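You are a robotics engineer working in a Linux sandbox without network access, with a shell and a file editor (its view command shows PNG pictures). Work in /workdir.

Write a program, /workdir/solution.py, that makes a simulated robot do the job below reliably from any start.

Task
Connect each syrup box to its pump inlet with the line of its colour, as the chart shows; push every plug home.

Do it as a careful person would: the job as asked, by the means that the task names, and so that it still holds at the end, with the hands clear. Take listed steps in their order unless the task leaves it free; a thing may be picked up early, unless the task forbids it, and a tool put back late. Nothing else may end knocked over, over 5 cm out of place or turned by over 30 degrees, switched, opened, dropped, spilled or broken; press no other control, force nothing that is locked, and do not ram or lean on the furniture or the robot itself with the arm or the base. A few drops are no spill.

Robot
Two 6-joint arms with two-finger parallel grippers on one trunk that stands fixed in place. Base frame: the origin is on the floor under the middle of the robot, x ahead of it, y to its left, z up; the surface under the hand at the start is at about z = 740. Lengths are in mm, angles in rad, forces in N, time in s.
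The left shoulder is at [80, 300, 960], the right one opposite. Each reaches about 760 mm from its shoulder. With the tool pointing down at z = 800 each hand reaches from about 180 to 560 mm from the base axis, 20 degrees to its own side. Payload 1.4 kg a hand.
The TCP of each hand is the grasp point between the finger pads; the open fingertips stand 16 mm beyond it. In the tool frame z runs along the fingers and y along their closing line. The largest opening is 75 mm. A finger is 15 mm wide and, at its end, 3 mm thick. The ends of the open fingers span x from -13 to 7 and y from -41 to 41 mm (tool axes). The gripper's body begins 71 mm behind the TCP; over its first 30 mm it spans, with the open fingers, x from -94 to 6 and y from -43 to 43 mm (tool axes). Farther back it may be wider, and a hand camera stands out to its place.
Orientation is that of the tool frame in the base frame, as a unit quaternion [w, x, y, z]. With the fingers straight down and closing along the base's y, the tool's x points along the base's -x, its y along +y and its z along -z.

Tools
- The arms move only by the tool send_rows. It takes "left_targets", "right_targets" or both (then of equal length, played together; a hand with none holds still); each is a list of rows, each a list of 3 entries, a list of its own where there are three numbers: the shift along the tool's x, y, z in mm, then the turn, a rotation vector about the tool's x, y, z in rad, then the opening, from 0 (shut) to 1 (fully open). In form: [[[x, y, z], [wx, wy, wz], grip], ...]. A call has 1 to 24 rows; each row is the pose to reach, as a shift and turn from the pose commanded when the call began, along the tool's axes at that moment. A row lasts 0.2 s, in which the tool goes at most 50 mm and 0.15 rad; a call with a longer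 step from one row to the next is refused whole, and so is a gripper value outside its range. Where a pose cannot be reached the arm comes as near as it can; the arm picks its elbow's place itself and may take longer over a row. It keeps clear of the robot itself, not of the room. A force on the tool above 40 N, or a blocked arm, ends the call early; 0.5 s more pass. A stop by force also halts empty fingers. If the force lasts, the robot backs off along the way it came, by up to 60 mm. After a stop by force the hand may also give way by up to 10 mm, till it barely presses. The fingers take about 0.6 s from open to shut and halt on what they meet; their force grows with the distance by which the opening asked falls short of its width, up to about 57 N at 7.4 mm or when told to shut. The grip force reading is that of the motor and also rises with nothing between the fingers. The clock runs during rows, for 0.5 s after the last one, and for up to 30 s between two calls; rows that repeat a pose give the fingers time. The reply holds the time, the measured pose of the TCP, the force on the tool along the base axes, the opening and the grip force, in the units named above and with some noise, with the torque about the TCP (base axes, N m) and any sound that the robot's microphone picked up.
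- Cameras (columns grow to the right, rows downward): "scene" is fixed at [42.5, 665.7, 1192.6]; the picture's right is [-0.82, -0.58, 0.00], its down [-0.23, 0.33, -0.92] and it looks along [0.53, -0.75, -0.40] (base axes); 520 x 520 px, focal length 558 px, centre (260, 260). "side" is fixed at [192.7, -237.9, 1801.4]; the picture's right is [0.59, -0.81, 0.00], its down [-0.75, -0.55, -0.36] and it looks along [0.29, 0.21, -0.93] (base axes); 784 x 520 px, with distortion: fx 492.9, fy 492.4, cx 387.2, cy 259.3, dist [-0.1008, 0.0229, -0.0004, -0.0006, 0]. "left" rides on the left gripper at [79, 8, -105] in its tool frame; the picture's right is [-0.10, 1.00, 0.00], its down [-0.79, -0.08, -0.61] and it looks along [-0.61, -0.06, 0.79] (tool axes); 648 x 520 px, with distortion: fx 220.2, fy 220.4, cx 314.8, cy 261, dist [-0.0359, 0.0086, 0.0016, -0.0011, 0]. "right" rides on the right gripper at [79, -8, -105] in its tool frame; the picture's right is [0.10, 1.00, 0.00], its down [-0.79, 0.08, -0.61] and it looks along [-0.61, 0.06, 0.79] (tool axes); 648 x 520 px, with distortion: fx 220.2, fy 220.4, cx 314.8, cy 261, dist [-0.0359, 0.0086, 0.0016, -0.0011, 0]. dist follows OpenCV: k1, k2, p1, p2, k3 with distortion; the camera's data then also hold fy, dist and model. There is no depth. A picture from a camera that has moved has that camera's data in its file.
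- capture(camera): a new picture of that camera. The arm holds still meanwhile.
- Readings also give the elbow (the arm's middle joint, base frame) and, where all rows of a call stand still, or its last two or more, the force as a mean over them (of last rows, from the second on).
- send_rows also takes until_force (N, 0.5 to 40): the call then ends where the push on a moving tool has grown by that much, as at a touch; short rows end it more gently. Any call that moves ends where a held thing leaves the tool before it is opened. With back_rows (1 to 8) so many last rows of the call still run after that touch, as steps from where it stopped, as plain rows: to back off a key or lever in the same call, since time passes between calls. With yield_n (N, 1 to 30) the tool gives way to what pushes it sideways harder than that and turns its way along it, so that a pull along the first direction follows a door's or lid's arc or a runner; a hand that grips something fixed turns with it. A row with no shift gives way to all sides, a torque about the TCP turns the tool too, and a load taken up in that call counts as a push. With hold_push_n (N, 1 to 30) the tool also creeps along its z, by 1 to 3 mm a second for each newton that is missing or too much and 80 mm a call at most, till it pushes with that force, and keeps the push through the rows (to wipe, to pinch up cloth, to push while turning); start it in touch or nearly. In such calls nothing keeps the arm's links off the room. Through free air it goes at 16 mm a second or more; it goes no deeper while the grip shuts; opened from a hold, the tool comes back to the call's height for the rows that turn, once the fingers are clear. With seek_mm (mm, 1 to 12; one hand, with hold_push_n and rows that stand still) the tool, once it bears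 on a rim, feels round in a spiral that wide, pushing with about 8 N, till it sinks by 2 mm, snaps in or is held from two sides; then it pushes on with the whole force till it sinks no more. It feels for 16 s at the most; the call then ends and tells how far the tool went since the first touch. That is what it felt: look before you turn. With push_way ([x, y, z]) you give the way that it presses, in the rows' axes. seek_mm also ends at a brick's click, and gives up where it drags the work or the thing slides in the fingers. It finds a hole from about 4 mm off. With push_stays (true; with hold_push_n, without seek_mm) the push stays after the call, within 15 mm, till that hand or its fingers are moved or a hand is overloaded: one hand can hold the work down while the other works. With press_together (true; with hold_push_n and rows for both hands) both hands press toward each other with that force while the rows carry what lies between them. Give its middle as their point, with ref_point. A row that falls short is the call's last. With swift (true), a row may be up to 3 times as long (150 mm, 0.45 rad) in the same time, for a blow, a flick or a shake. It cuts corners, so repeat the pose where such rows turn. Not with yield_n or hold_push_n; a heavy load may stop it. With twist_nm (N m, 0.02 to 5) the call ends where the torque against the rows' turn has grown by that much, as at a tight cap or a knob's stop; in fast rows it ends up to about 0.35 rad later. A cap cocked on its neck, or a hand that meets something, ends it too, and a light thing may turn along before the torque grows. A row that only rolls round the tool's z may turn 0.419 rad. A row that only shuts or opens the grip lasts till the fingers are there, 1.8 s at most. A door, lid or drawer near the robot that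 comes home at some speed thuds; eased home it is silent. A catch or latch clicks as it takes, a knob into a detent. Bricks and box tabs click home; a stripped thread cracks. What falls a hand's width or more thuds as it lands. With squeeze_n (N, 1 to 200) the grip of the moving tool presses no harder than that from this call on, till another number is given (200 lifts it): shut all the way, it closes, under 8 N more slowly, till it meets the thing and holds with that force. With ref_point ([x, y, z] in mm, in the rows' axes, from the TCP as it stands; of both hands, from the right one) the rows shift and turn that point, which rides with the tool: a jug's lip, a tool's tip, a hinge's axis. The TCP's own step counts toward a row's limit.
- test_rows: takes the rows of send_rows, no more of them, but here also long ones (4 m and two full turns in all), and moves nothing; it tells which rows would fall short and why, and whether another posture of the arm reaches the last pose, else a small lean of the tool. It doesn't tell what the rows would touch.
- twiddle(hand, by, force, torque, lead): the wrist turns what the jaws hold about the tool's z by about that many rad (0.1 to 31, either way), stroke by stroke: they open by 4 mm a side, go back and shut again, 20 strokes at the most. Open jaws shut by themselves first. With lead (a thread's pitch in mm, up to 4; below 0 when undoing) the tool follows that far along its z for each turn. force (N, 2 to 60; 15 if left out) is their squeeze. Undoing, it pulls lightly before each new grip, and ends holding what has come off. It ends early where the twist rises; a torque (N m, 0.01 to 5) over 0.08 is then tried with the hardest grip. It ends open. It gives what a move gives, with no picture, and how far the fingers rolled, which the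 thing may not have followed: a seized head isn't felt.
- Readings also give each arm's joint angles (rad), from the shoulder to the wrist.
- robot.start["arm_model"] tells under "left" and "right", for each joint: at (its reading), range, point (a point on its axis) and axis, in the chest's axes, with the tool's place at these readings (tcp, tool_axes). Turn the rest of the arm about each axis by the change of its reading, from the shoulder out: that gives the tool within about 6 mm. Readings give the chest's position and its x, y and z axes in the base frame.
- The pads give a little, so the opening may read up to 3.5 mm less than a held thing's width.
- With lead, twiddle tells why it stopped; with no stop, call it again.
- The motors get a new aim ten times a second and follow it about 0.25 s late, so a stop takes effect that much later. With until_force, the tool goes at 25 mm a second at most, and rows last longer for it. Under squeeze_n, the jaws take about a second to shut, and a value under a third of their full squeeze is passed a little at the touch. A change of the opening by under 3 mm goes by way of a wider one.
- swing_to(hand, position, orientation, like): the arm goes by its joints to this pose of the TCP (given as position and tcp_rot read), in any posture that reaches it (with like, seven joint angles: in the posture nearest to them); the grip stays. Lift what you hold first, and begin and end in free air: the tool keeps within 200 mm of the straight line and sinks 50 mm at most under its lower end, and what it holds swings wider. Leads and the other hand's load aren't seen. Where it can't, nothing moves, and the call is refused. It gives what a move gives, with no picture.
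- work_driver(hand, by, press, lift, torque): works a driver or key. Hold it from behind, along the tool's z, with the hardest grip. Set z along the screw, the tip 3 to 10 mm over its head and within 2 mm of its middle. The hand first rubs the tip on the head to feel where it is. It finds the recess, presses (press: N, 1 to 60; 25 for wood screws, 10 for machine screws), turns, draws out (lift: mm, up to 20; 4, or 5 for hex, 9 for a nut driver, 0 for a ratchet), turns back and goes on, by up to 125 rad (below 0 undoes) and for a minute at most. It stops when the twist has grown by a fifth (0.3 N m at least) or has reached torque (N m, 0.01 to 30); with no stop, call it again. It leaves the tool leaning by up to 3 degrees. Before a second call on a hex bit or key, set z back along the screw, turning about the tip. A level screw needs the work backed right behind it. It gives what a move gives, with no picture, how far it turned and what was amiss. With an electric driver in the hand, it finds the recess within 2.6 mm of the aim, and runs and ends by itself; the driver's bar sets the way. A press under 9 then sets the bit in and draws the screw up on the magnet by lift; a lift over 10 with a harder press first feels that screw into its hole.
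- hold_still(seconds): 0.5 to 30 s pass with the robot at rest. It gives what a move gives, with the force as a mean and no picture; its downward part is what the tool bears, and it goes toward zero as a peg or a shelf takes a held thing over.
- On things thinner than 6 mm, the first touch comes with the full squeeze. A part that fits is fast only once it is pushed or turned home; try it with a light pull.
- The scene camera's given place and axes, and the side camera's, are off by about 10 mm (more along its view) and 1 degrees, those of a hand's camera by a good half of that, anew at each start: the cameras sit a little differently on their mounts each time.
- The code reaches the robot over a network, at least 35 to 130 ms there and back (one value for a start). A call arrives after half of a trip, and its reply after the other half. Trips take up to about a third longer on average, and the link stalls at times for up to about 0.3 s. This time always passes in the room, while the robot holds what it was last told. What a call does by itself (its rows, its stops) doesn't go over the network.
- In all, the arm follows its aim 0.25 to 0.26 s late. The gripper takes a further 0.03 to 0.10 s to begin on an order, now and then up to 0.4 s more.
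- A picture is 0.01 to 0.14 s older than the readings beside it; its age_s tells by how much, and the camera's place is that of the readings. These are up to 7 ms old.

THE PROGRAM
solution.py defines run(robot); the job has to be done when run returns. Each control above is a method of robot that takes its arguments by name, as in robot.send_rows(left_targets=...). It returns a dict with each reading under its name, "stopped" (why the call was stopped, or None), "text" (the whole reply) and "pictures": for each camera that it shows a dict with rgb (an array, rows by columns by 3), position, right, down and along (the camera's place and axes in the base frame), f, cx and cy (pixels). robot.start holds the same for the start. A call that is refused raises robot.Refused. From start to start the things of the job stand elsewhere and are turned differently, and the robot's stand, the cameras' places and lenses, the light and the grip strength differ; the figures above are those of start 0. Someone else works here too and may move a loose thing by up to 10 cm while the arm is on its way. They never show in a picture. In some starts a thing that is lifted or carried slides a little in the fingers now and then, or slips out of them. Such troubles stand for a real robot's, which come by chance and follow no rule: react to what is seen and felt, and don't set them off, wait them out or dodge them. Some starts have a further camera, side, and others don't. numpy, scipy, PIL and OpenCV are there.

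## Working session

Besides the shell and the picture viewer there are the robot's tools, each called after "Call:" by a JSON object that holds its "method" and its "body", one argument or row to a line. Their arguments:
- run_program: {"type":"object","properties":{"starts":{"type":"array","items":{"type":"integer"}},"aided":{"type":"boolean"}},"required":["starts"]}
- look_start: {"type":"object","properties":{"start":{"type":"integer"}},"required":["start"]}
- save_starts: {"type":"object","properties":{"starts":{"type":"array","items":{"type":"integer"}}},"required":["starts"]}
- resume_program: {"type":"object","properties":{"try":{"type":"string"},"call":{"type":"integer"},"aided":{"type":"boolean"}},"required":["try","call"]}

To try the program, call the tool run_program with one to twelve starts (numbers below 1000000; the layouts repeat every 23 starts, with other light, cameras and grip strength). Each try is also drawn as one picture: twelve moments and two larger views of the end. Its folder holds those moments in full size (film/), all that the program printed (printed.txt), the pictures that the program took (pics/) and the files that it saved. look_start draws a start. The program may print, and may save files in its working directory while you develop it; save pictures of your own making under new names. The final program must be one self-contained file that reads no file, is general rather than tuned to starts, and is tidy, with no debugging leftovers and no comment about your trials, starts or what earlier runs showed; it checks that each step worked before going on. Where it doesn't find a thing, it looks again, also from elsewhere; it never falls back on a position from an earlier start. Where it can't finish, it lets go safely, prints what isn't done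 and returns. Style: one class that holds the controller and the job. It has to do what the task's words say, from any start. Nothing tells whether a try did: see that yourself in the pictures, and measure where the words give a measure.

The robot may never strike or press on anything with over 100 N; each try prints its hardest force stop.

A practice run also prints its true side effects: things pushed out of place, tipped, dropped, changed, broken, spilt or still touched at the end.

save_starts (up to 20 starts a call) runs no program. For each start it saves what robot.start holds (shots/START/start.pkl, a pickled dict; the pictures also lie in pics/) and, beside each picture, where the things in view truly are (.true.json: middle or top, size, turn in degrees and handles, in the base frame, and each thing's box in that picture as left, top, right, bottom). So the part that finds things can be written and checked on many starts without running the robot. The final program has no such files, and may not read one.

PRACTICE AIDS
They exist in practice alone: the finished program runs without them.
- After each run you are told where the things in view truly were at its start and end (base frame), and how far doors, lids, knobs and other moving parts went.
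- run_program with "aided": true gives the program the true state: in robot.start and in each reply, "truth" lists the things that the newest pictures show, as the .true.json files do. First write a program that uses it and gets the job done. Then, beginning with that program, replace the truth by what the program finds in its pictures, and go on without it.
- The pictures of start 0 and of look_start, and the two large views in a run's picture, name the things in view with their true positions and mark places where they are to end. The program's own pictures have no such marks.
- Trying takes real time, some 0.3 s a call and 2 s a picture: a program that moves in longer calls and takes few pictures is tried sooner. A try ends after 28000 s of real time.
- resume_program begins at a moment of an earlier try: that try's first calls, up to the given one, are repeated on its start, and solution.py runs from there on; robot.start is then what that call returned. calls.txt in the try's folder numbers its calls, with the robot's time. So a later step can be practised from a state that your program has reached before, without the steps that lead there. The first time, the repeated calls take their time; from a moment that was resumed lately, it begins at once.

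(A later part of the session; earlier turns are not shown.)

```bash
cd /workdir && wc -l parts/*.py && cat parts/0head.py parts/1motion.py
```

```text
   92 parts/0head.py
  219 parts/1motion.py
  373 parts/2vision.py
  125 parts/3plugs.py
   47 parts/4chart.py
  177 parts/5plan.py
  297 parts/6handle.py
  181 parts/7job.py
 1511 total
"""Connects each syrup box to its pump inlet with the line of its colour.

Lengths are in mm, angles in rad. A pose is a pair (position, rotation matrix).
"Read" poses are those that the motors report; all others are corrected by a
calibration that the hand cameras keep up against the fronts of boxes and pump.
"""
import itertools
from types import SimpleNamespace as Record

import cv2
import numpy as np
from scipy.optimize import linear_sum_assignment
from scipy.spatial.transform import Rotation

DEG = np.pi / 180
X, Y, Z = np.eye(3)
SPOKES = np.array([(0, np.cos(a), np.sin(a)) for a in np.arange(24) * 15 * DEG])
SIDES = {"left": 1, "right": -1}
JOINTS = [0, 1, 3, 4, 5, 6]
JOINT_STIFFNESS = np.array([80e3, 80e3, 80e3, 10e3, 10e3, 10e3])  # N mm / rad
# How far a joint's aim leads it when it runs down and up; refined while working.
FRICTION_LEAD = np.array([[-6, -22, -18, -17, -16, -15], [6, 18, 12, 16, 16, 15]]) / 1000

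# Hue, its tolerance and the least saturation of each line and label.
COLOURS = {"red": (2, 12, 0.5), "yellow": (49, 8, 0.52), "blue": (223, 18, 0.4),
           "orange": (23.5, 7, 0.5), "green": (120, 34, 0.32)}
# The digits 1 to 5 as pen strokes: x and y of each point in turn.
DIGITS = [(2, 5, 9, 0, 9, 24, 1, 24, 16, 24),
          (1, 6, 4, 1, 8, 0, 13, 1, 15, 6, 12, 11, 4, 18, 1, 24, 16, 24),
          (1, 5, 4, 1, 10, 0, 14, 3, 14, 8, 7, 12, 14, 14, 15, 19, 12, 23, 5, 24, 1, 19),
          (12, 24, 12, 0, 0, 17, 17, 17),
          (15, 0, 3, 0, 2, 11, 8, 9, 14, 11, 15, 17, 13, 23, 5, 24, 1, 19)]
TABLE_COLOUR = np.array([200, 185, 160])
FRONTS = [*COLOURS, "pump"]

TABLE = 740.0
TRUNK_LIMIT = 192.0  # the least x of a hand camera
SOCKET_HEIGHT = 45.0
INLET_PITCH = 46.0
SIZES = {name: np.array([150, 250, 120] if name == "pump" else [150, 110, 135]) for name in FRONTS}
GRID_STEP = 2
GRID = np.moveaxis(np.mgrid[170:690:GRID_STEP, -720:720:GRID_STEP, TABLE:TABLE + 1][..., 0], 0, 2)

# A plug, measured along its axis from the middle of its coloured barrel.
BARREL_RADIUS = 9.0
BARREL_END = 15.0
NOZZLE_END = 31.0
FERRULE_END = -27.0
LINE_LENGTH = 550.0
SEEN = 0.36  # the share of its outline at which a plug in a socket counts as seen

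# The hand leans back by TILT to keep its body off the boxes; TIP is then its lowest point.
TILT = 40 * DEG
TIP = np.array([5.7, 0.0, 16.0])
WRIST = np.array([-44.0, 0.0, -166.0])
GRASP_BEHIND = 10.0
HELD_WIDTH = (13.5, 17.9)
HOVER, OVER_HOSES, ON_TABLE = 75.0, 5.5, -3.0  # heights aimed at with TIP
CARRY_PACE = 28.0
TIME_LIMIT = 1800.0

# Where the tip is aimed, aside and above a socket, and where it feels round from there.
# It is run OVERRUN past the socket's face, and so slides down that by a few mm.
AIM = np.array([0.0, 1.6])
PECKS = np.array([(0, 0), (0, -2.2), (2, 0), (-2, 0), (0, 3), (1.8, -3), (-1.8, -3),
                  (2, 3), (-2, 3), (0, 6), (0, -5.5), (4, 0), (-4, 0)])
OVERRUN = 5.0

# Places to look from: x, y, z, heading and tilt.
SURVEY = [(330, 160, 960, -10, 42), (340, 300, 930, -50, 30), (340, 240, 940, 30, 35)]
OUTLOOKS = [(340, 320, 925, 0, 20), (360, 170, 960, -10, 12), (350, 430, 940, -10, 15)]
FARTHER_OUT = [(330, 450, 980, 0, 40), (330, 120, 1020, -25, 30), (330, 330, 1020, 15, 30)]


class SyrupLines:
    def __init__(self, robot):
        self.robot = robot
        self.reading = dict(robot.start)
        self.arms = {name: self.make_arm(name, 13 * i) for i, name in enumerate(SIDES)}
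        # The calibration holds, for each arm, joint offsets, shoulder sag and camera
        # mount, and then x, y and turn of each front.
        arm = [0.01, 0.02, 0.02, 0.04, 0.04, 0.06, 0.02, 7, 7, 7, 0.01, 0.01, 0.01]
        self.state = np.zeros(26 + 3 * len(FRONTS))
        self.spread = np.diag(np.square(2 * arm + [50, 50, 0.2] * len(FRONTS)))
        self.slots = {name: slice(26 + 3 * i, 29 + 3 * i) for i, name in enumerate(FRONTS)}
        self.found = set()
        self.chart = np.zeros((5, 5))
        self.ports = []
        self.ground = {}
        self.failed = []
        self.snapped = False

    # ---------------------------------------------------------------- geometry

    @staticmethod
    def turn(vector):
        return cv2.Rodrigues(np.asarray(vector, float))[0]

    @staticmethod
    def turn_of(matrix):
        return Rotation.from_matrix(matrix).as_rotvec()

    @staticmethod
    def unit(vectors):
        return vectors / (np.linalg.norm(vectors, axis=-1, keepdims=True) + 1e-12)

    @staticmethod
    def level(heading):
        return np.array([np.cos(heading), np.sin(heading), 0.0])

    @staticmethod
    def heading_of(axis):
        return np.arctan2(axis[1], axis[0])

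    def attitude(self, heading, tilt, lean=0.0):
        """Tool axes: fingers down, camera looking along heading, leaning back and aside."""
        return (self.turn(heading * Z) @ self.turn(lean * X) @ self.turn(-tilt * Y)
                @ np.diag([-1.0, 1.0, -1.0]))

    def make_arm(self, name, first):
        start = self.robot.start
        model = start["arm_model"][name]
        chest, axes = np.array(start["chest position"]), np.array(start["chest axes"])
        tool = Rotation.from_matrix((np.array(model["tool_axes"]) @ axes).T).as_matrix()
        picture = start["pictures"][name]
        upright = np.c_[picture["right"], picture["down"], picture["along"]] * [-1, -1, 1]
        arm = Record(
            name=name, side=SIDES[name], slot=slice(first, first + 13),
            zero=np.array(model["at"])[JOINTS], limits=np.array(model["range"])[JOINTS].T,
            points=chest + np.array(model["point"])[JOINTS] @ axes,
            axes=self.unit(np.array(model["axis"])[JOINTS] @ axes),
            tool=(chest + np.array(model["tcp"]) @ axes, tool),
            lead=FRICTION_LEAD.copy(), slack=np.zeros(6), held=None, gains=None,
            opening=min(start[name + "_opening"], 75.0))
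        arm.camera = ((picture["position"] - arm.tool[0]) @ tool,
                      Rotation.from_matrix(tool.T @ upright).as_matrix())
        arm.joints = self.inverse(arm, self.read_pose(arm), arm.zero)[0]
        arm.aim = arm.joints.copy()
        return arm

    def forward(self, arm, joints):
        """The tool's position and axes, and a point on and the direction of each joint axis."""
        turn, shift, points, axes = np.eye(3), np.zeros(3), [], []
        for point, axis, angle in zip(arm.points, arm.axes, joints - arm.zero):
            points.append(turn @ point + shift)
            axes.append(turn @ axis)
            turn = turn @ self.turn(axis * angle)
            shift = points[-1] - turn @ point
        return turn @ arm.tool[0] + shift, turn @ arm.tool[1], np.array(points), np.array(axes)

    def inverse(self, arm, pose, joints=(0, 0.9, 1.6, 0.3, 1.57, 0)):
        """Joint angles for a pose, without regard to their ends, and whether they reach it."""
        joints = np.array(joints, float)
        for _ in range(30):
            position, turn, points, axes = self.forward(arm, joints)
            error = np.r_[(pose[0] - position) / 200, self.turn_of(pose[1] @ turn.T)]
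            if error @ error < 1e-9:
                return joints, True
            rates = np.c_[np.cross(axes, position - points) / 200, axes]
            step = np.linalg.solve(rates @ rates.T + 1e-3 * np.eye(6), rates @ error)
            joints += step * min(1.0, 0.5 / np.abs(step).max())
        return joints, False

    def read_pose(self, arm):
        w, x, y, z = self.reading[arm.name + "_tcp_rot"]
        return (np.array(self.reading[arm.name + "_position"], float),
                Rotation.from_quat([x, y, z, w]).as_matrix())

    def reach_of(self, arm, joints):
        """How far out the wrist is, from about -1 to 1: the shoulder sags with it."""
        points = self.forward(arm, joints)[2]
        return np.linalg.norm((points[3] - points[1])[:2]) / 200 - 1.5

    def offsets(self, arm, joints):
        """True joint angles less read ones."""
        own = self.state[arm.slot]
        return own[:6] + arm.slack + np.eye(6)[1] * own[6] * self.reach_of(arm, joints)

    def pose(self, arm):
        return self.forward(arm, arm.joints + self.offsets(arm, arm.joints))[:2]

    def joints_for(self, arm, pose, margin=0.0):
        """The joint readings at which the tool has this pose, or None if there are none."""
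        joints, reached = self.inverse(arm, pose)
        joints -= self.offsets(arm, joints)
        low, high = arm.limits
        stretched = joints[2] < 0.35 + 2 * margin
        if not reached or stretched or min(*(joints - low), *(high - joints)) < 0.035 + margin:
            return None
        position, turn = self.forward(arm, joints)[:2]
        return joints if (position + turn @ arm.camera[0])[0] > TRUNK_LIMIT else None

    # ------------------------------------------------------------------ motion

    def note(self, reply):
        self.reading.update(reply)
        self.snapped |= "snap" in str(reply.get("heard"))
        for arm in self.arms.values():
            joints = np.array(self.reading[arm.name + "_joint angles"])[JOINTS]
            arm.joints = self.inverse(arm, self.read_pose(arm), joints)[0]

    def send(self, arm, aims, **options):
        """Plays joint aims as rows, one each; False if the robot stopped on the way."""
        aims = np.clip(aims, arm.limits[0] + 0.004, arm.limits[1] - 0.004)
        for first in range(0, len(aims), 24):
            origin, axes = self.forward(arm, arm.aim)[:2]
            rows = []
            for aim in aims[first:first + 24]:
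                position, turn = self.forward(arm, aim)[:2]
                rows.append([((position - origin) @ axes).tolist(),
                             self.turn_of(axes.T @ turn).tolist(), arm.opening / 75])
            try:
                self.note(self.robot.send_rows(**{arm.name + "_targets": rows}, **options))
                failed = self.reading["stopped"] or "out of reach" in self.reading["text"]
            except self.robot.Refused:
                failed = True
            arm.aim = aim
            if failed:
                self.rest(arm)
                return False
        return True

    def rest(self, arm):
        """Commands the pose where the arm is, so that the commanded pose is known."""
        arm.aim = arm.joints.copy()
        try:
            self.note(self.robot.swing_to(
                hand=arm.name, position=self.reading[arm.name + "_position"],
                orientation=self.reading[arm.name + "_tcp_rot"],
                like=self.reading[arm.name + "_joint angles"]))
        except self.robot.Refused:
            pass

    def steps(self, arm, start, goal, pace):
        """Joint aims from start to goal that move the tool by at most pace each."""
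        probes = [self.forward(arm, joints) for joints in np.linspace(start, goal, 7)]
        count = max(max(np.linalg.norm(b[0] - a[0]) / pace,
                        np.linalg.norm(self.turn_of(a[1].T @ b[1])) / min(0.13, pace / 120))
                    for a, b in zip(probes, probes[1:]))
        return list(np.linspace(start, goal, int(6 * count) + 2)[1:])

    def led(self, arm, joints, change):
        """The aim at which joints that run in the sense of change come to rest there."""
        return joints + np.where(change > 0, arm.lead[1], arm.lead[0])

    def learn_friction(self, arm, goal, change, gain):
        for j in np.flatnonzero(np.abs(change) > 0.012):
            arm.lead[int(change[j] > 0), j] += gain * np.clip(goal[j] - arm.joints[j], -0.02, 0.02)
        arm.lead = np.clip(arm.lead, FRICTION_LEAD - 0.03, FRICTION_LEAD + 0.03)

    def drive(self, arm, way, pace=35.0, learn=True):
        """Goes through joint readings, leading each joint by what its friction holds back."""
        aims = [arm.aim]
        for previous, goal in zip([arm.joints, *way], way):
            change = goal - previous
            aim = np.where(np.abs(change) > 0.001, self.led(arm, goal, change), aims[-1])
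            aims += self.steps(arm, aims[-1], aim, pace)
        easing = [aims[-1] + share * (aims[-2] - aims[-1]) for share in (0.4, 0.12, 0, 0)]
        if not self.send(arm, aims[1:-1] + easing):
            return False
        if learn:
            self.learn_friction(arm, goal, change, 0.5)
        return True

    def move(self, arm, *poses, pace=35.0, learn=True):
        """Goes through poses; False if one is out of reach or the arm was stopped."""
        way = [self.joints_for(arm, pose) for pose in poses]
        return all(joints is not None for joints in way) and self.drive(arm, way, pace, learn)

    def run_up(self, arm, pose, point, way):
        """A joint motion that brings a point of the tool straight in and turns every joint."""
        goal, changes = self.inverse(arm, pose)[0], []
        for yaw, pitch in itertools.product((-0.03, 0, 0.03), repeat=2):
            turn = self.turn(yaw * Z) @ pose[1] @ self.turn(pitch * Y)
            start = pose[0] + (pose[1] - turn) @ point - 12 * way
            changes.append(goal - self.inverse(arm, (start, turn), goal)[0])
        return max(changes, key=lambda change: np.abs(change[:5]).min())

    def land(self, arm, pose, run_up, gain):
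        """Backs off and runs up to a pose: joints that start from rest would stick or jump."""
        goal = self.joints_for(arm, pose)
        if goal is None:
            return False
        back, aim = self.led(arm, goal - run_up, -run_up), self.led(arm, goal, run_up)
        if not self.send(arm, [*self.steps(arm, arm.aim, back, 15), back,
                               *np.linspace(aim - run_up, aim, 5), aim]):
            return False
        self.learn_friction(arm, goal, np.sign(run_up), gain)
        return True

    def press(self, arm, pose, point, force):
        """Aims so far past a pose that the soft joints there bear a force at a tool's point."""
        goal = self.joints_for(arm, pose)
        if goal is None:
            return False
        ahead = self.inverse(arm, (pose[0] + 2 * self.unit(force), pose[1]), goal)[0]
        change = ahead - self.offsets(arm, goal) - goal
        position, turn, pivots, hinges = self.forward(arm, ahead)
        give = np.cross(hinges, position + turn @ point - pivots) @ force / JOINT_STIFFNESS
        aim = np.where(np.abs(change) > 0.001, self.led(arm, goal, change), goal) + give
        return self.send(arm, self.steps(arm, arm.aim, aim, 25), swift=True)

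    def relax(self, arm):
        return self.send(arm, self.steps(arm, arm.aim, arm.joints + arm.lead.mean(axis=0), 40))

    def grip(self, arm, opening):
        """Sets the fingers' opening and gives the one that they reach."""
        arm.opening = opening
        self.send(arm, [arm.aim] * 2)
        return self.reading[arm.name + "_opening"]
```

```bash
cd /workdir && cat parts/6handle.py
```

```text
    # ---------------------------------------------------------------- handling

    def look_for(self, arm, plug):
        """Looks for a plug close by; gives the picture, and the plug as it lies now or None."""
        view = self.look(arm)
        self.map_table(view)
        near = [(seen.quality - np.linalg.norm(seen.centre - plug.centre) / 100, seen)
                for seen in self.find_plugs(view, plug.colour)
                if seen.quality > 0.75 and np.linalg.norm(seen.centre - plug.centre) < 130]
        log(' look_for', self.robot.n, [(p.centre - plug.centre, round(self.heading_of(p.axis) / DEG), round(p.quality, 2), round(p.fit, 2)) for _, p in near])
        return view, max(near, key=lambda pair: pair[0])[1] if near else None

    def hover(self, plug, port, grasp):
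        """Goes over a plug and looks at it; gives it as it lies now, and a grasp or None."""
        arm = grasp.arm
        for _ in range(3):
            arm.opening = grasp.opening
            if not self.travel(arm, self.grasp_pose(plug, grasp, HOVER)):
                break
            view, plug = self.look_for(arm, plug)
            grasp = plug and self.choose_grasp(plug, port, [arm])
            if not grasp:
                break
            (here, turn), (there, wanted) = self.pose(arm), self.grasp_pose(plug, grasp, HOVER)
            if (np.linalg.norm(there - here) < 25
                    and np.linalg.norm(self.turn_of(turn.T @ wanted)) < 0.4):
                self.mind_hoses(view, plug, grasp)
                return plug, grasp
        return plug, None

    def mind_hoses(self, view, plug, grasp):
        """Narrows a grasp, or keeps it over the hoses, if any lie where the fingers come down."""
        lines = sum(view.loose[colour] for colour in COLOURS if colour != plug.colour)
        position, turn = self.grasp_pose(plug, grasp, 3)
        along = self.squared(plug, grasp)[1]
        asides = np.outer((1, -1), np.arange(10, grasp.opening / 2 + 5)).ravel()
        spots = (position + turn @ TIP + asides[:, None, None] * np.cross(Z, along)
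                 + np.arange(-6, 9, 2)[:, None] * grasp.sense * along)
        shares = self.sample(lines, self.project(view, spots)).mean(axis=1)
        free = np.abs(asides[shares > 0.2]).min(initial=99)
        if free < 99:
            grasp.opening = 26 + 17 * abs(grasp.skew)
        grasp.height = OVER_HOSES if free < 15 else ON_TABLE
        if free < 99: log('  hoses', free)

    def clasp(self, plug, grasp):
        """Lowers the fingers round a plug and shuts them; True if they hold its barrel alone."""
        arm = grasp.arm
        rise = 11 * abs(np.sin(grasp.lean))
        for height in (grasp.height, OVER_HOSES + (grasp.height > 0) * 2):
            if not self.move(arm, self.grasp_pose(plug, grasp, height + rise), pace=8, learn=False):
                break
            width = self.grip(arm, 0)
            log('  clasp', self.robot.n, G(grasp), height, (self.pose(arm)[0] - self.grasp_pose(plug, grasp, height + rise)[0]) @ self.turn(self.heading_of(plug.axis) * Z), 'width', width)
            if HELD_WIDTH[0] < width < HELD_WIDTH[1]:
                position, turn = self.pose(arm)
                if height == ON_TABLE:
                    position[2] = TABLE + rise - (turn @ TIP)[2]
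                centre, axis = self.squared(plug, grasp)
                arm.held = Record(colour=plug.colour, lay=plug,
                                  centre=(centre - position) @ turn * [1, 0, 1],
                                  axis=self.unit(axis @ turn * [1, 0, 1]))
                break
            self.grip(arm, grasp.opening)
            if width < HELD_WIDTH[0]:
                break
        self.move(arm, self.grasp_pose(plug, grasp, 50), pace=18)
        return self.holds(arm)

    def pick(self, plug, port, grasp):
        """Picks up a plug; gives the grasp that holds it, or None."""
        plug, grasp = self.hover(plug, port, grasp)
        if not grasp:
            return None
        grasp.arm.opening = grasp.opening
        lowered = self.move(grasp.arm, self.grasp_pose(plug, grasp, 26), pace=20)
        return grasp if lowered and self.clasp(plug, grasp) else None

    def holds(self, arm):
        return bool(arm.held) and self.reading[arm.name + "_opening"] > HELD_WIDTH[0]

    def let_go(self, arm, retreat):
        """Opens the fingers and draws them back."""
        self.grip(arm, 30)
        arm.held = None
        position, turn = self.pose(arm)
        self.move(arm, (position + retreat, turn), pace=15)

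    def set_down(self, arm, port):
        """Lays what the hand holds on the table, if it can where it suits its port."""
        spot = self.choose_spot(arm, port) if self.holds(arm) else None
        log(' set_down', self.robot.n, spot and (spot.centre, round(self.heading_of(spot.axis) / DEG)), self.reading[arm.name + '_opening'])
        if spot:
            position, turn = self.held_pose(arm.held, spot.centre, spot.axis)
            self.travel(arm, (position + 35 * Z, turn), CARRY_PACE)
        position, turn = self.pose(arm)
        lowest = min((turn @ TIP)[2], (turn @ arm.held.centre)[2] - BARREL_RADIUS)
        for height in (0, 15, 30):
            pose = np.r_[position[:2], TABLE + height - lowest], turn
            if self.reading[arm.name + "_opening"] > 2 and self.fits(arm, pose, 30, 2):
                self.move(arm, pose, pace=12, learn=False)
                break
        self.let_go(arm, 45 * Z)

    def tug(self, colour, end):
        """Pinches a line near an end that cannot be taken, and draws that into the open."""
        own = cv2.GaussianBlur(self.ground[colour], (0, 0), 1.5)
        dx, dy = np.gradient(own)
        across = np.arctan2(*(cv2.GaussianBlur(product, (0, 0), 4)
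                              for product in (2 * dx * dy, dx * dx - dy * dy))) / 2
        distances = np.linalg.norm(GRID - end, axis=2)
        costs = distances + 400 * self.crowding(colour)
        for centre, _ in self.failed:
            costs += 80 * (np.linalg.norm(GRID - centre, axis=2) < 25)
        middle = self.row() - 130
        cells = np.argwhere((own > 0.55) & (distances > 50) & (np.abs(GRID[..., 0] - middle) < 110))
        cells = sorted(map(tuple, cells), key=lambda cell: costs[cell])[:800:8]
        for cell, arm, sense, tilt in itertools.product(cells, self.arms.values(), (1, -1), (0.1, TILT)):
            hose = Record(centre=GRID[cell], axis=self.level(across[cell] + np.pi / 2))
            grasp = Record(sense=sense, tilt=tilt, lean=0.0, skew=0.0)
            position, turn = self.grasp_pose(hose, grasp, 0)
            pull = 70 * self.unit(hose.centre - end) * [1, 1, 0] + (middle - end[0]) * X
            pull[0] = np.clip(hose.centre[0] + pull[0], middle - 70, middle + 60) - hose.centre[0]
            over, drawn = (position + HOVER * Z, turn), (position + pull + 25 * Z, turn)
            if not all(self.fits(arm, pose, 36, 4, 0.02) for pose in ((position, turn), over, drawn)):
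                continue
            log('TUG', self.robot.n, colour, end, hose.centre, pull, arm.name)
            self.failed.append((hose.centre, None))
            self.make_way(arm, position, drawn[0])
            arm.opening = 36
            if self.travel(arm, over):
                self.move(arm, (position + ON_TABLE * Z, turn), pace=12, learn=False)
                if self.grip(arm, 0) > 2:
                    self.move(arm, (position + 40 * Z, turn), drawn,
                              (position + pull + 6 * Z, turn), pace=15, learn=False)
                log('  width', self.reading[arm.name + '_opening'])
                self.let_go(arm, 45 * Z)
            return

    def measure_hold(self, view, pitch=False):
        """Finds how the plug lies between the fingers. Its barrel's rear face shows as a dark
        disc; for its pitch, the top of its front rim has to stand before a socket's pale ring."""
        held, (position, turn) = view.arm.held, view.tool
        frame = np.array([held.axis, Y, np.cross(held.axis, Y)])
        middle = held.centre * [1, 0, 1]
        shifts = np.moveaxis(np.mgrid[-18:13:2.0, -1.5:1.6:0.3, -9:9.1:0.25], 0, 3)

        def rim(end, angles, radius):
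            spokes = np.outer(np.cos(angles * DEG), frame[2]) + np.outer(np.sin(angles * DEG), Y)
            points = (middle + end * BARREL_END * held.axis + shifts @ frame
                      + radius * spokes[:, None, None, None])
            return self.sample(view.maps["grey"], self.project(view, position + points @ turn.T))

        inner, outer = (rim(-1, np.arange(-140, 141, 8), radius) for radius in (7.9, 9.3))
        rear = np.tanh(np.log((outer + 12) / (inner + 12)) / 0.8).mean(axis=0)
        inner, outer = (rim(1, np.arange(-49, 50, 7), radius) for radius in (8.0, 9.6))
        front = np.tanh((outer - inner) / np.percentile(outer, 95) / 0.4).mean(axis=0)
        rise = shifts[0, 0, :, 2] - shifts[0, 0, :, 2:]
        sight = (view.arm.camera[0] - middle) @ frame.T
        hidden = rise < 4 + 2 * BARREL_END * sight[2] / sight[0]
        scores = (rear[..., None] + 0.5 * pitch * np.where(hidden, 0.3, front[:, :, None])
                  - 0.01 * np.abs(rise) - np.abs(shifts) @ [[0.008], [0], [0.005]])
        best = np.unravel_index(scores.argmax(), scores.shape)
        log('  hold', self.robot.n, shifts[best[:3]], rise[best[2:]], scores.max().round(2))
        held.centre = middle + (shifts[best[:3]] + Z * rise[best[2:]] / 2) @ frame
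        held.axis = self.unit(2 * BARREL_END * held.axis + rise[best[2:]] * frame[2])

    def tip_offset(self, arm, port):
        """How deep the held plug's tip is in a port, and how far aside and above."""
        position, turn = self.pose(arm)
        tip = position + turn @ (arm.held.centre + NOZZLE_END * arm.held.axis)
        return (tip - self.socket(port.front, port.index)[0]) @ self.front(port.front)[1]

    def present(self, arm, port):
        """Holds the plug before its port, and measures both."""
        pose = self.port_pose(arm.held, port, 45, (0, 10))
        if not (self.travel(arm, pose, CARRY_PACE) and self.holds(arm)):
            return False
        self.loosen(port.front, 2, 0.02)
        view = self.look(arm, search=True)
        log(' present', self.robot.n, port.front in view.seen, self.state[self.slots[port.front]], H(self, arm))
        self.measure_hold(view)
        return self.serves(arm, port, arm.held)

    def line_up(self, arm, port, run_up):
        """Brings the plug's tip close before its port, looking as it goes."""
        if not self.move(arm, self.port_pose(arm.held, port, 20), pace=20):
            return False
        for gap, gain in ((11, 0.9), (5, 0.5)):
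            if not self.land(arm, self.port_pose(arm.held, port, gap, AIM), run_up, gain):
                return False
            self.loosen(port.front, 0.5, 0.005)
            view = self.look(arm)
            log('  gap', gap, self.robot.n, port.front in view.seen, self.tip_offset(arm, port))
        self.measure_hold(view, pitch=True)
        return port.front in view.seen and self.holds(arm)

    def touch(self, arm, port, offset, run_up):
        """Runs the plug's tip against a socket, and so learns how far off the plug is held."""
        for _ in range(4):
            if not self.land(arm, self.port_pose(arm.held, port, -OVERRUN, offset), run_up, 0):
                break
            depth = self.tip_offset(arm, port)[0]
            log('  peck', self.robot.n, offset, self.tip_offset(arm, port))
            sight = arm.held.centre - arm.camera[0]
            arm.held.centre = arm.held.centre - depth * sight / (sight @ arm.held.axis)
            if depth < OVERRUN - 1.7:
                return self.holds(arm)
        return False

    def bear(self, arm, port, offset, force):
        """Pushes the held plug along its port with a force; gives its tip's offset then."""
        pose = self.port_pose(arm.held, port, -self.tip_offset(arm, port)[0], offset)
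        self.press(arm, pose, arm.held.centre + NOZZLE_END * arm.held.axis,
                   force * self.socket(port.front, port.index)[1])
        log('   F', force, self.tip_offset(arm, port), self.reading[arm.name + '_force'], self.snapped)
        return self.tip_offset(arm, port)

    def push(self, arm, port, offset, entered=False):
        """Pushes harder and harder till the plug snaps home; False if it would not go in."""
        force, depths, self.snapped = 3.0, [self.tip_offset(arm, port)[0]], False
        while force < 25 and len(depths) < 25 and self.holds(arm) and not self.snapped:
            depth, *aside = self.bear(arm, port, offset, force)
            depths.append(depth)
            entered = entered or depth - depths[1] > 3.1
            if force >= 10 and not entered:
                break
            offset = aside + np.clip(offset - aside, -2.5, 2.5)
            force += 3.5 * (depth - depths[-2] < 3.5)
        self.relax(arm)
        port.done = self.snapped
        return entered or port.done

    def sticks(self, arm, port):
        """Whether the held plug withstands a light pull."""
        before = self.tip_offset(arm, port)
        after = self.bear(arm, port, before[1:], -2.5)
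        self.relax(arm)
        return before[0] - after[0] < 4.5

    def leave(self, arm, port):
        """Lets go of a plug in its port; a box may have slid back under the push."""
        port.filled = True
        self.follow(port, self.tip_offset(arm, port)[0] - NOZZLE_END + BARREL_END)
        self.let_go(arm, 30 * Z - 12 * self.socket(port.front, port.index)[1])

    def follow(self, port, slide):
        if port.front != "pump":
            way = self.socket(port.front)[1]
            self.state[self.slots[port.front]][:2] += max(slide, 0) * way[:2]
            self.loosen(port.front, 5, 0.08)

    def plug_in(self, arm, port):
        """Feels for the socket with the held plug and pushes it in, or else draws it back."""
        if not self.present(arm, port):
            return
        run_up = self.run_up(arm, self.port_pose(arm.held, port, 0),
                             arm.held.centre + NOZZLE_END * arm.held.axis,
                             self.socket(port.front, port.index)[1])
        lined_up = False
        for count, offset in enumerate(AIM + PECKS, 1):
            if not ((lined_up or self.line_up(arm, port, run_up))
                    and self.touch(arm, port, offset, run_up)):
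                break
            gave_way = self.push(arm, port, offset)
            depth = self.tip_offset(arm, port)[0]
            if port.done or gave_way and self.sticks(arm, port) or not self.holds(arm):
                return self.leave(arm, port)
            lined_up = not gave_way and count % 5
            if gave_way:
                self.follow(port, depth)
                if not self.present(arm, port):
                    break
        self.move(arm, self.port_pose(arm.held, port, 30), pace=12)

    def push_home(self, port):
        """Takes hold of a plug that sticks in its port, and pushes it home."""
        arm = max(self.arms.values(), key=lambda arm: arm.side * self.seat(port)[0][1])
        held = self.ideal_hold(port.colour)
        log('HANDLE', self.robot.n, self.reading['clock'], port.colour, port.front, 'push_home')
        self.make_way(arm, self.seat(port)[0])
        arm.opening = 32
        if not self.travel(arm, self.port_pose(held, port, 15, (0, 45))):
            return
        self.loosen(port.front, 2, 0.02)
        plug = self.plug_at(self.look(arm), port)
        log('  at', plug.fit, plug.centre - self.seat(port)[0])
        position, turn = self.held_pose(held, plug.centre - 2 * plug.axis, self.seat(port)[1])
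        port.filled = plug.fit > SEEN
        if not (port.filled and self.move(arm, (position + 25 * Z, turn), (position, turn), pace=10)):
            return
        if HELD_WIDTH[0] < self.grip(arm, 0) < HELD_WIDTH[1] + 1:
            arm.held = held
            self.push(arm, port, self.tip_offset(arm, port)[1:], entered=True)
            port.pushes += 1
        self.let_go(arm, 30 * Z - 12 * plug.axis)
```

```bash
cd /workdir && cat parts/7job.py; cat mk.sh dev.py e9.py ed.py lg.sh
```

```text
    # --------------------------------------------------------------------- job

    def station(self, arm, x, y, z, heading, tilt):
        """Goes to a place over the table; y and heading (in degrees) count toward its side."""
        return self.travel(arm, (np.array([x, arm.side * y, z], float),
                                 self.attitude(arm.side * heading * DEG, tilt * DEG)))

    def make_way(self, arm, *places):
        """Takes the other hand aside if an arm is to go far over to its side."""
        for other in self.arms.values():
            reach = max(other.side * place[1] for place in places)
            if other is not arm and other.side * self.pose(other)[0][1] < reach + 280:
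                self.station(other, 340, min(reach + 320, 500), 940, 0, 15)

    def look_from(self, arm, *place):
        if self.station(arm, *place) and arm.opening < 75:
            self.grip(arm, 75)
        view = self.look(arm, search=True)
        self.map_table(view)
        return view

    def survey(self):
        """Calibrates the cameras, finds boxes and pump, and reads the chart."""
        for arm in self.arms.values():
            self.rest(arm)
            for place in SURVEY:
                if self.calibrate_mount(self.snap(arm)):
                    break
                self.station(arm, *place)
        for attempt, places in enumerate((SURVEY, FARTHER_OUT, SURVEY)):
            for arm in self.arms.values():
                for place in places:
                    self.look_from(arm, *place)
                if "pump" in self.found:
                    x, y, _ = self.front("pump")[0]
                    self.look_from(arm, x - 80, 230, 830, 0, 38)
                    if not self.inlets():
                        aside = max(arm.side * (y - 80), 40) + 50 * attempt
                        self.read_chart(self.look_from(arm, x - 50, aside, 1090, 0, 60))
                self.look_from(arm, *OUTLOOKS[0])
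            if self.inlets() and len(self.found) == len(FRONTS):
                break
        for colour, inlet in (self.inlets() or {}).items():
            self.ports += [Record(colour=colour, front=front, index=index, done=False,
                                  filled=False, missed=0, tries=0, pushes=0)
                           for front, index in ((colour, 2), ("pump", inlet))
                           if colour in self.found]

    def check_port(self, views, port):
        """Notes whether a plug sticks in a port; one that is seen to be gone is to do again."""
        centre = self.seat(port)[0]
        fits = [self.plug_at(view, port).fit for view in views
                if np.linalg.norm(centre - view.eye) < 520
                and self.in_sight(view, self.plug_corners(*self.seat(port)), view.hand).all()]
        if fits:
            port.filled = max(fits) > SEEN
            port.missed = port.missed + 1 if port.done and max(fits) < 0.12 else 0
            if port.missed: log('  missed', port.colour, port.front, fits)
            if port.missed > 1:
                port.done = False

    def scan(self, outlook):
        """Looks over the table with both hands; gives each loose plug with its port."""
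        views = [self.look_from(arm, *outlook)
                 for arm in sorted(self.arms.values(), key=lambda arm: self.pose(arm)[0][2])]
        for port in self.ports:
            self.check_port(views, port)
        pairs = []
        for colour in COLOURS:
            self.ground[colour] = np.max(
                [self.sample(view.loose[colour], self.project(view, GRID + 4 * Z))
                 * (view.arm.side * GRID[..., 1] > -80) for view in views], axis=0)
            ports = [port for port in self.ports
                     if port.colour == colour and not (port.done or port.filled)]
            if not ports:
                continue
            seen = [plug for view in views for plug in self.find_plugs(view, colour)]
            plugs = []
            for plug in sorted(seen, key=lambda plug: plug.distance / 2000 - plug.quality):
                if plug.quality > 0.7 and all(
                        np.linalg.norm(plug.centre - other.centre) > 25 for other in plugs):
                    plugs.append(plug)
            plugs = plugs[:len(ports)]
            order = min(itertools.permutations(ports), key=lambda order: sum(
                (plug.centre[1] - self.seat(port)[0][1]) ** 2 for plug, port in zip(plugs, order)))
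            pairs += zip(plugs, order)
        return pairs

    def choose(self, pairs):
        """The plug to take next, with its port and its grasp or None.

        First come plugs that other lines might push off the table or against a front.
        """
        options = []
        for plug, port in pairs:
            if self.setbacks(plug) > 4:
                continue
            grasp = None
            if self.setbacks(plug) != 2:
                grasp = self.choose_grasp(plug, port, self.arms.values())
            log('   ?', plug.colour, port.front, plug.centre.round(), round(self.heading_of(plug.axis) / DEG), round(plug.quality, 2), G(grasp))
            covers = sum(np.all(np.abs(other.centre - self.seat(port)[0] + 30 * X)[:2] < 65)
                         for other, _ in pairs if other is not plug)
            out = self.row() - plug.centre[0]
            cost = ((grasp.cost + 4 * covers * grasp.direct if grasp else 4.5)
                    + 1.5 * port.tries + 2 * self.setbacks(plug) + 6 * max(1.2 - plug.quality, 0)
                    + 5 * self.on_grid(self.crowding(plug.colour), plug.centre - 8 * plug.axis)[0]
                    + (port.front != "pump") - 1.5 * (out < 80) - np.clip((out - 160) / 10, 0, 3.5))
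            options.append((cost, plug, port, grasp))
        return min(options, key=lambda option: option[0])[1:] if options else None

    def handle(self, plug, port, grasp):
        """Takes a plug and pushes it home, or else brings it where it is easier to take."""
        if not grasp:
            self.failed.append((plug.centre, None))
            return self.tug(plug.colour, plug.centre)
        arm, style = grasp.arm, grasp.style
        log('HANDLE', self.robot.n, self.reading['clock'], plug.colour, port.front, G(grasp))
        self.make_way(arm, plug.centre, self.seat(port)[0])
        grasp = self.pick(plug, port, grasp)
        if not grasp:
            self.failed.append((plug.centre, style))
            log(' PICK FAILED')
        else:
            port.tries += 1 if grasp.direct else 0.3
            if grasp.direct:
                self.plug_in(arm, port)
                log(' DONE' if port.done else ' INSERT FAILED', self.robot.n)
        if arm.held:
            self.set_down(arm, port)

    def fish(self, port, pairs):
        """Tugs at a line whose plug for a port is not in sight, far from its other end."""
        port.tries += 1
        line = GRID[(cv2.GaussianBlur(self.ground[port.colour], (0, 0), 1.5) > 0.5)
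                    & (GRID[..., 0] < self.row())]
        others = [self.seat(other)[0] for other in self.ports
                  if other.colour == port.colour and other is not port]
        others += [plug.centre for plug, other in pairs
                   if other.colour == port.colour and other is not port]
        if len(line):
            self.tug(port.colour, line[np.linalg.norm(line - others[-1], axis=1).argmax()])

    def work(self):
        """Looks and acts by turns; where there is nothing to take, it looks from elsewhere."""
        idle = 0
        while self.reading["clock"] < TIME_LIMIT and idle < 5 * len(OUTLOOKS):
            pairs = self.scan(OUTLOOKS[idle % len(OUTLOOKS)])
            left = [port for port in self.ports if not port.done and port.pushes < 3]
            if not left and not any(port.missed for port in self.ports):
                return
            stuck = [port for port in left if port.filled and port.tries < 8]
            choice = None if stuck else self.choose(pairs)
            idle = 0 if stuck or choice else idle + 1
            if stuck:
                stuck[0].tries += 1
                self.push_home(stuck[0])
            elif choice:
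                self.handle(*choice)
            elif left and idle % len(OUTLOOKS) == 1 and idle > 1:
                self.fish(min(left, key=lambda port: port.tries), pairs)

    def finish(self):
        """Takes the hands clear and tells what is not done."""
        for arm in self.arms.values():
            if self.pose(arm)[0][2] < TABLE + 150:
                self.station(arm, *OUTLOOKS[0])
        missing = [f"{name} front not found" for name in FRONTS if name not in self.found]
        if not self.inlets():
            missing.append("chart not read")
        missing += [f"{port.colour} line not home in " + ("the pump" if port.front == "pump" else "its box")
                    for port in self.ports if not port.done]
        print("Not done: " + "; ".join(missing) if missing else "Every plug snapped home.")

    def run(self):
        try:
            self.survey()
            log((self.state[26:].reshape(6,3)*[1,1,57.3]).round().tolist(), self.inlets())
            self.work()
        finally:
            self.finish()
#!/bin/bash
cd /workdir; cat parts/*.py dev.py $1 > solution.py; python3 -m py_compile solution.py


# ======================= development harness =======================
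import pickle, time, traceback
np.set_printoptions(precision=2, suppress=True, linewidth=220)
_LOG = open("log.txt", "w")
def log(*a):
    print(*a, file=_LOG, flush=True)
class Rec:
    def __init__(s, robot):
        s.r = robot; s.start = robot.start; s.Refused = robot.Refused; s.n = 0; s.truth = robot.start.get("truth"); s.job = None
        s.f = open("calls.pkl", "wb"); pickle.dump(robot.start, s.f)
    def __getattr__(s, k):
        fn = getattr(s.r, k)
        def g(**kw):
            try: r = fn(**kw)
            except s.Refused as e:
                log("REFUSED", k, e); raise
            s.n += 1
            if r.get("truth"): s.truth = r["truth"]
            if r.get("stopped"): log("#%d STOPPED" % s.n, r["stopped"])
            for line in r["text"].split("\n"):
                if not line.startswith(("clock", "left_", "right_", "chest", "taken", "left joints", "right joints", "truth", "stops so far", "stopped in")): log("#%d   ~" % s.n, line[:200])
            d = {a: b for a, b in r.items() if a not in ("pictures", "text", "left", "right", "scene", "side")}
            if k == "capture":
                p = dict(r["pictures"][kw["camera"]]); p["rgb"] = cv2.imencode(".png", p["rgb"])[1]; d["pic"] = p
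                d["job"] = pickle.dumps({a: b for a, b in vars(s.job).items() if a not in ("robot", "views", "ground") and not callable(b)})
            pickle.dump((s.n, k, kw, d), s.f); s.f.flush()
            return r
        return g
def restore(robot, run, n):
    import glob
    f = open(glob.glob('/workdir/runs/%s/calls.pkl' % run)[0], 'rb'); start = pickle.load(f)
    while True:
        m, k, kw, d = pickle.load(f)
        if m == n: break
    r = Rec(robot); r.start = start; r.n = n
    r.f = open("calls.pkl", "wb"); pickle.dump(start, r.f)
    j = r.job = SyrupLines(r); vars(j).update(pickle.loads(d['job']))
    return r, j
def tr(r, name):
    return [(t['centre'], t.get('yaw'), t.get('tilt')) for t in (r.truth or []) if t['name'].startswith(name)]
def G(g):
    return g and "%s lean%d sk%d o%d %s %.1f" % (g.style, round(g.lean / DEG), round(g.skew / DEG), g.opening, "direct" if g.direct else "relay", g.cost)
def H(j, arm):
    P, R = j.pose(arm); h = arm.held; c = P + R @ (h.centre + 2 * h.axis); a = R @ h.axis
    o = "held %s %.1f" % (h.centre, np.degrees(np.arctan2(h.axis[2], -h.axis[0])))
    T = tr(j.robot, h.colour + " plug")
    if T:
        t = min(T, key=lambda t: np.linalg.norm(t[0] - c)); o += " true-est %s yaw %s/%.1f tilt %s/%.1f" % (t[0] - c, t[1], np.degrees(np.arctan2(a[1], a[0])), t[2], np.degrees(np.arccos(a[2])))
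    return o
def run(robot):
    global TIME_LIMIT
    TIME_LIMIT=800
    r=Rec(robot); j=r.job=SyrupLines(r)
    try: j.run()
    except Exception: log(traceback.format_exc())
    log('END',j.reading['clock'],[(p.colour,p.front) for p in j.ports if not p.done])
def sub(p,*pairs):
    p='/workdir/parts/'+p; s=open(p).read()
    for a,b in zip(pairs[::2],pairs[1::2]):
        if isinstance(a,tuple):
            i=s.index(a[0]); k=s.index(a[1],i) if a[1] else len(s); s=s[:i]+b+s[k:]
        else:
            assert s.count(a)==1,(s.count(a),a); s=s.replace(a,b)
    open(p,'w').write(s)
#!/bin/bash
# lg.sh run from-pattern lines
grep -v "^   ?" runs/$1/log.txt | grep -m1 -A$3 -- "$2" | sed -E 's/ +/ /g; s/\[ /[/g; s/ False$//; s/np.float64//g; s/stopped in (row [0-9]+).*blocked.*/\1/' | cut -c1-200 | awk '/^ F|^#/{printf "%s",$0; next} {printf "\n%s",$0}'; echo
```

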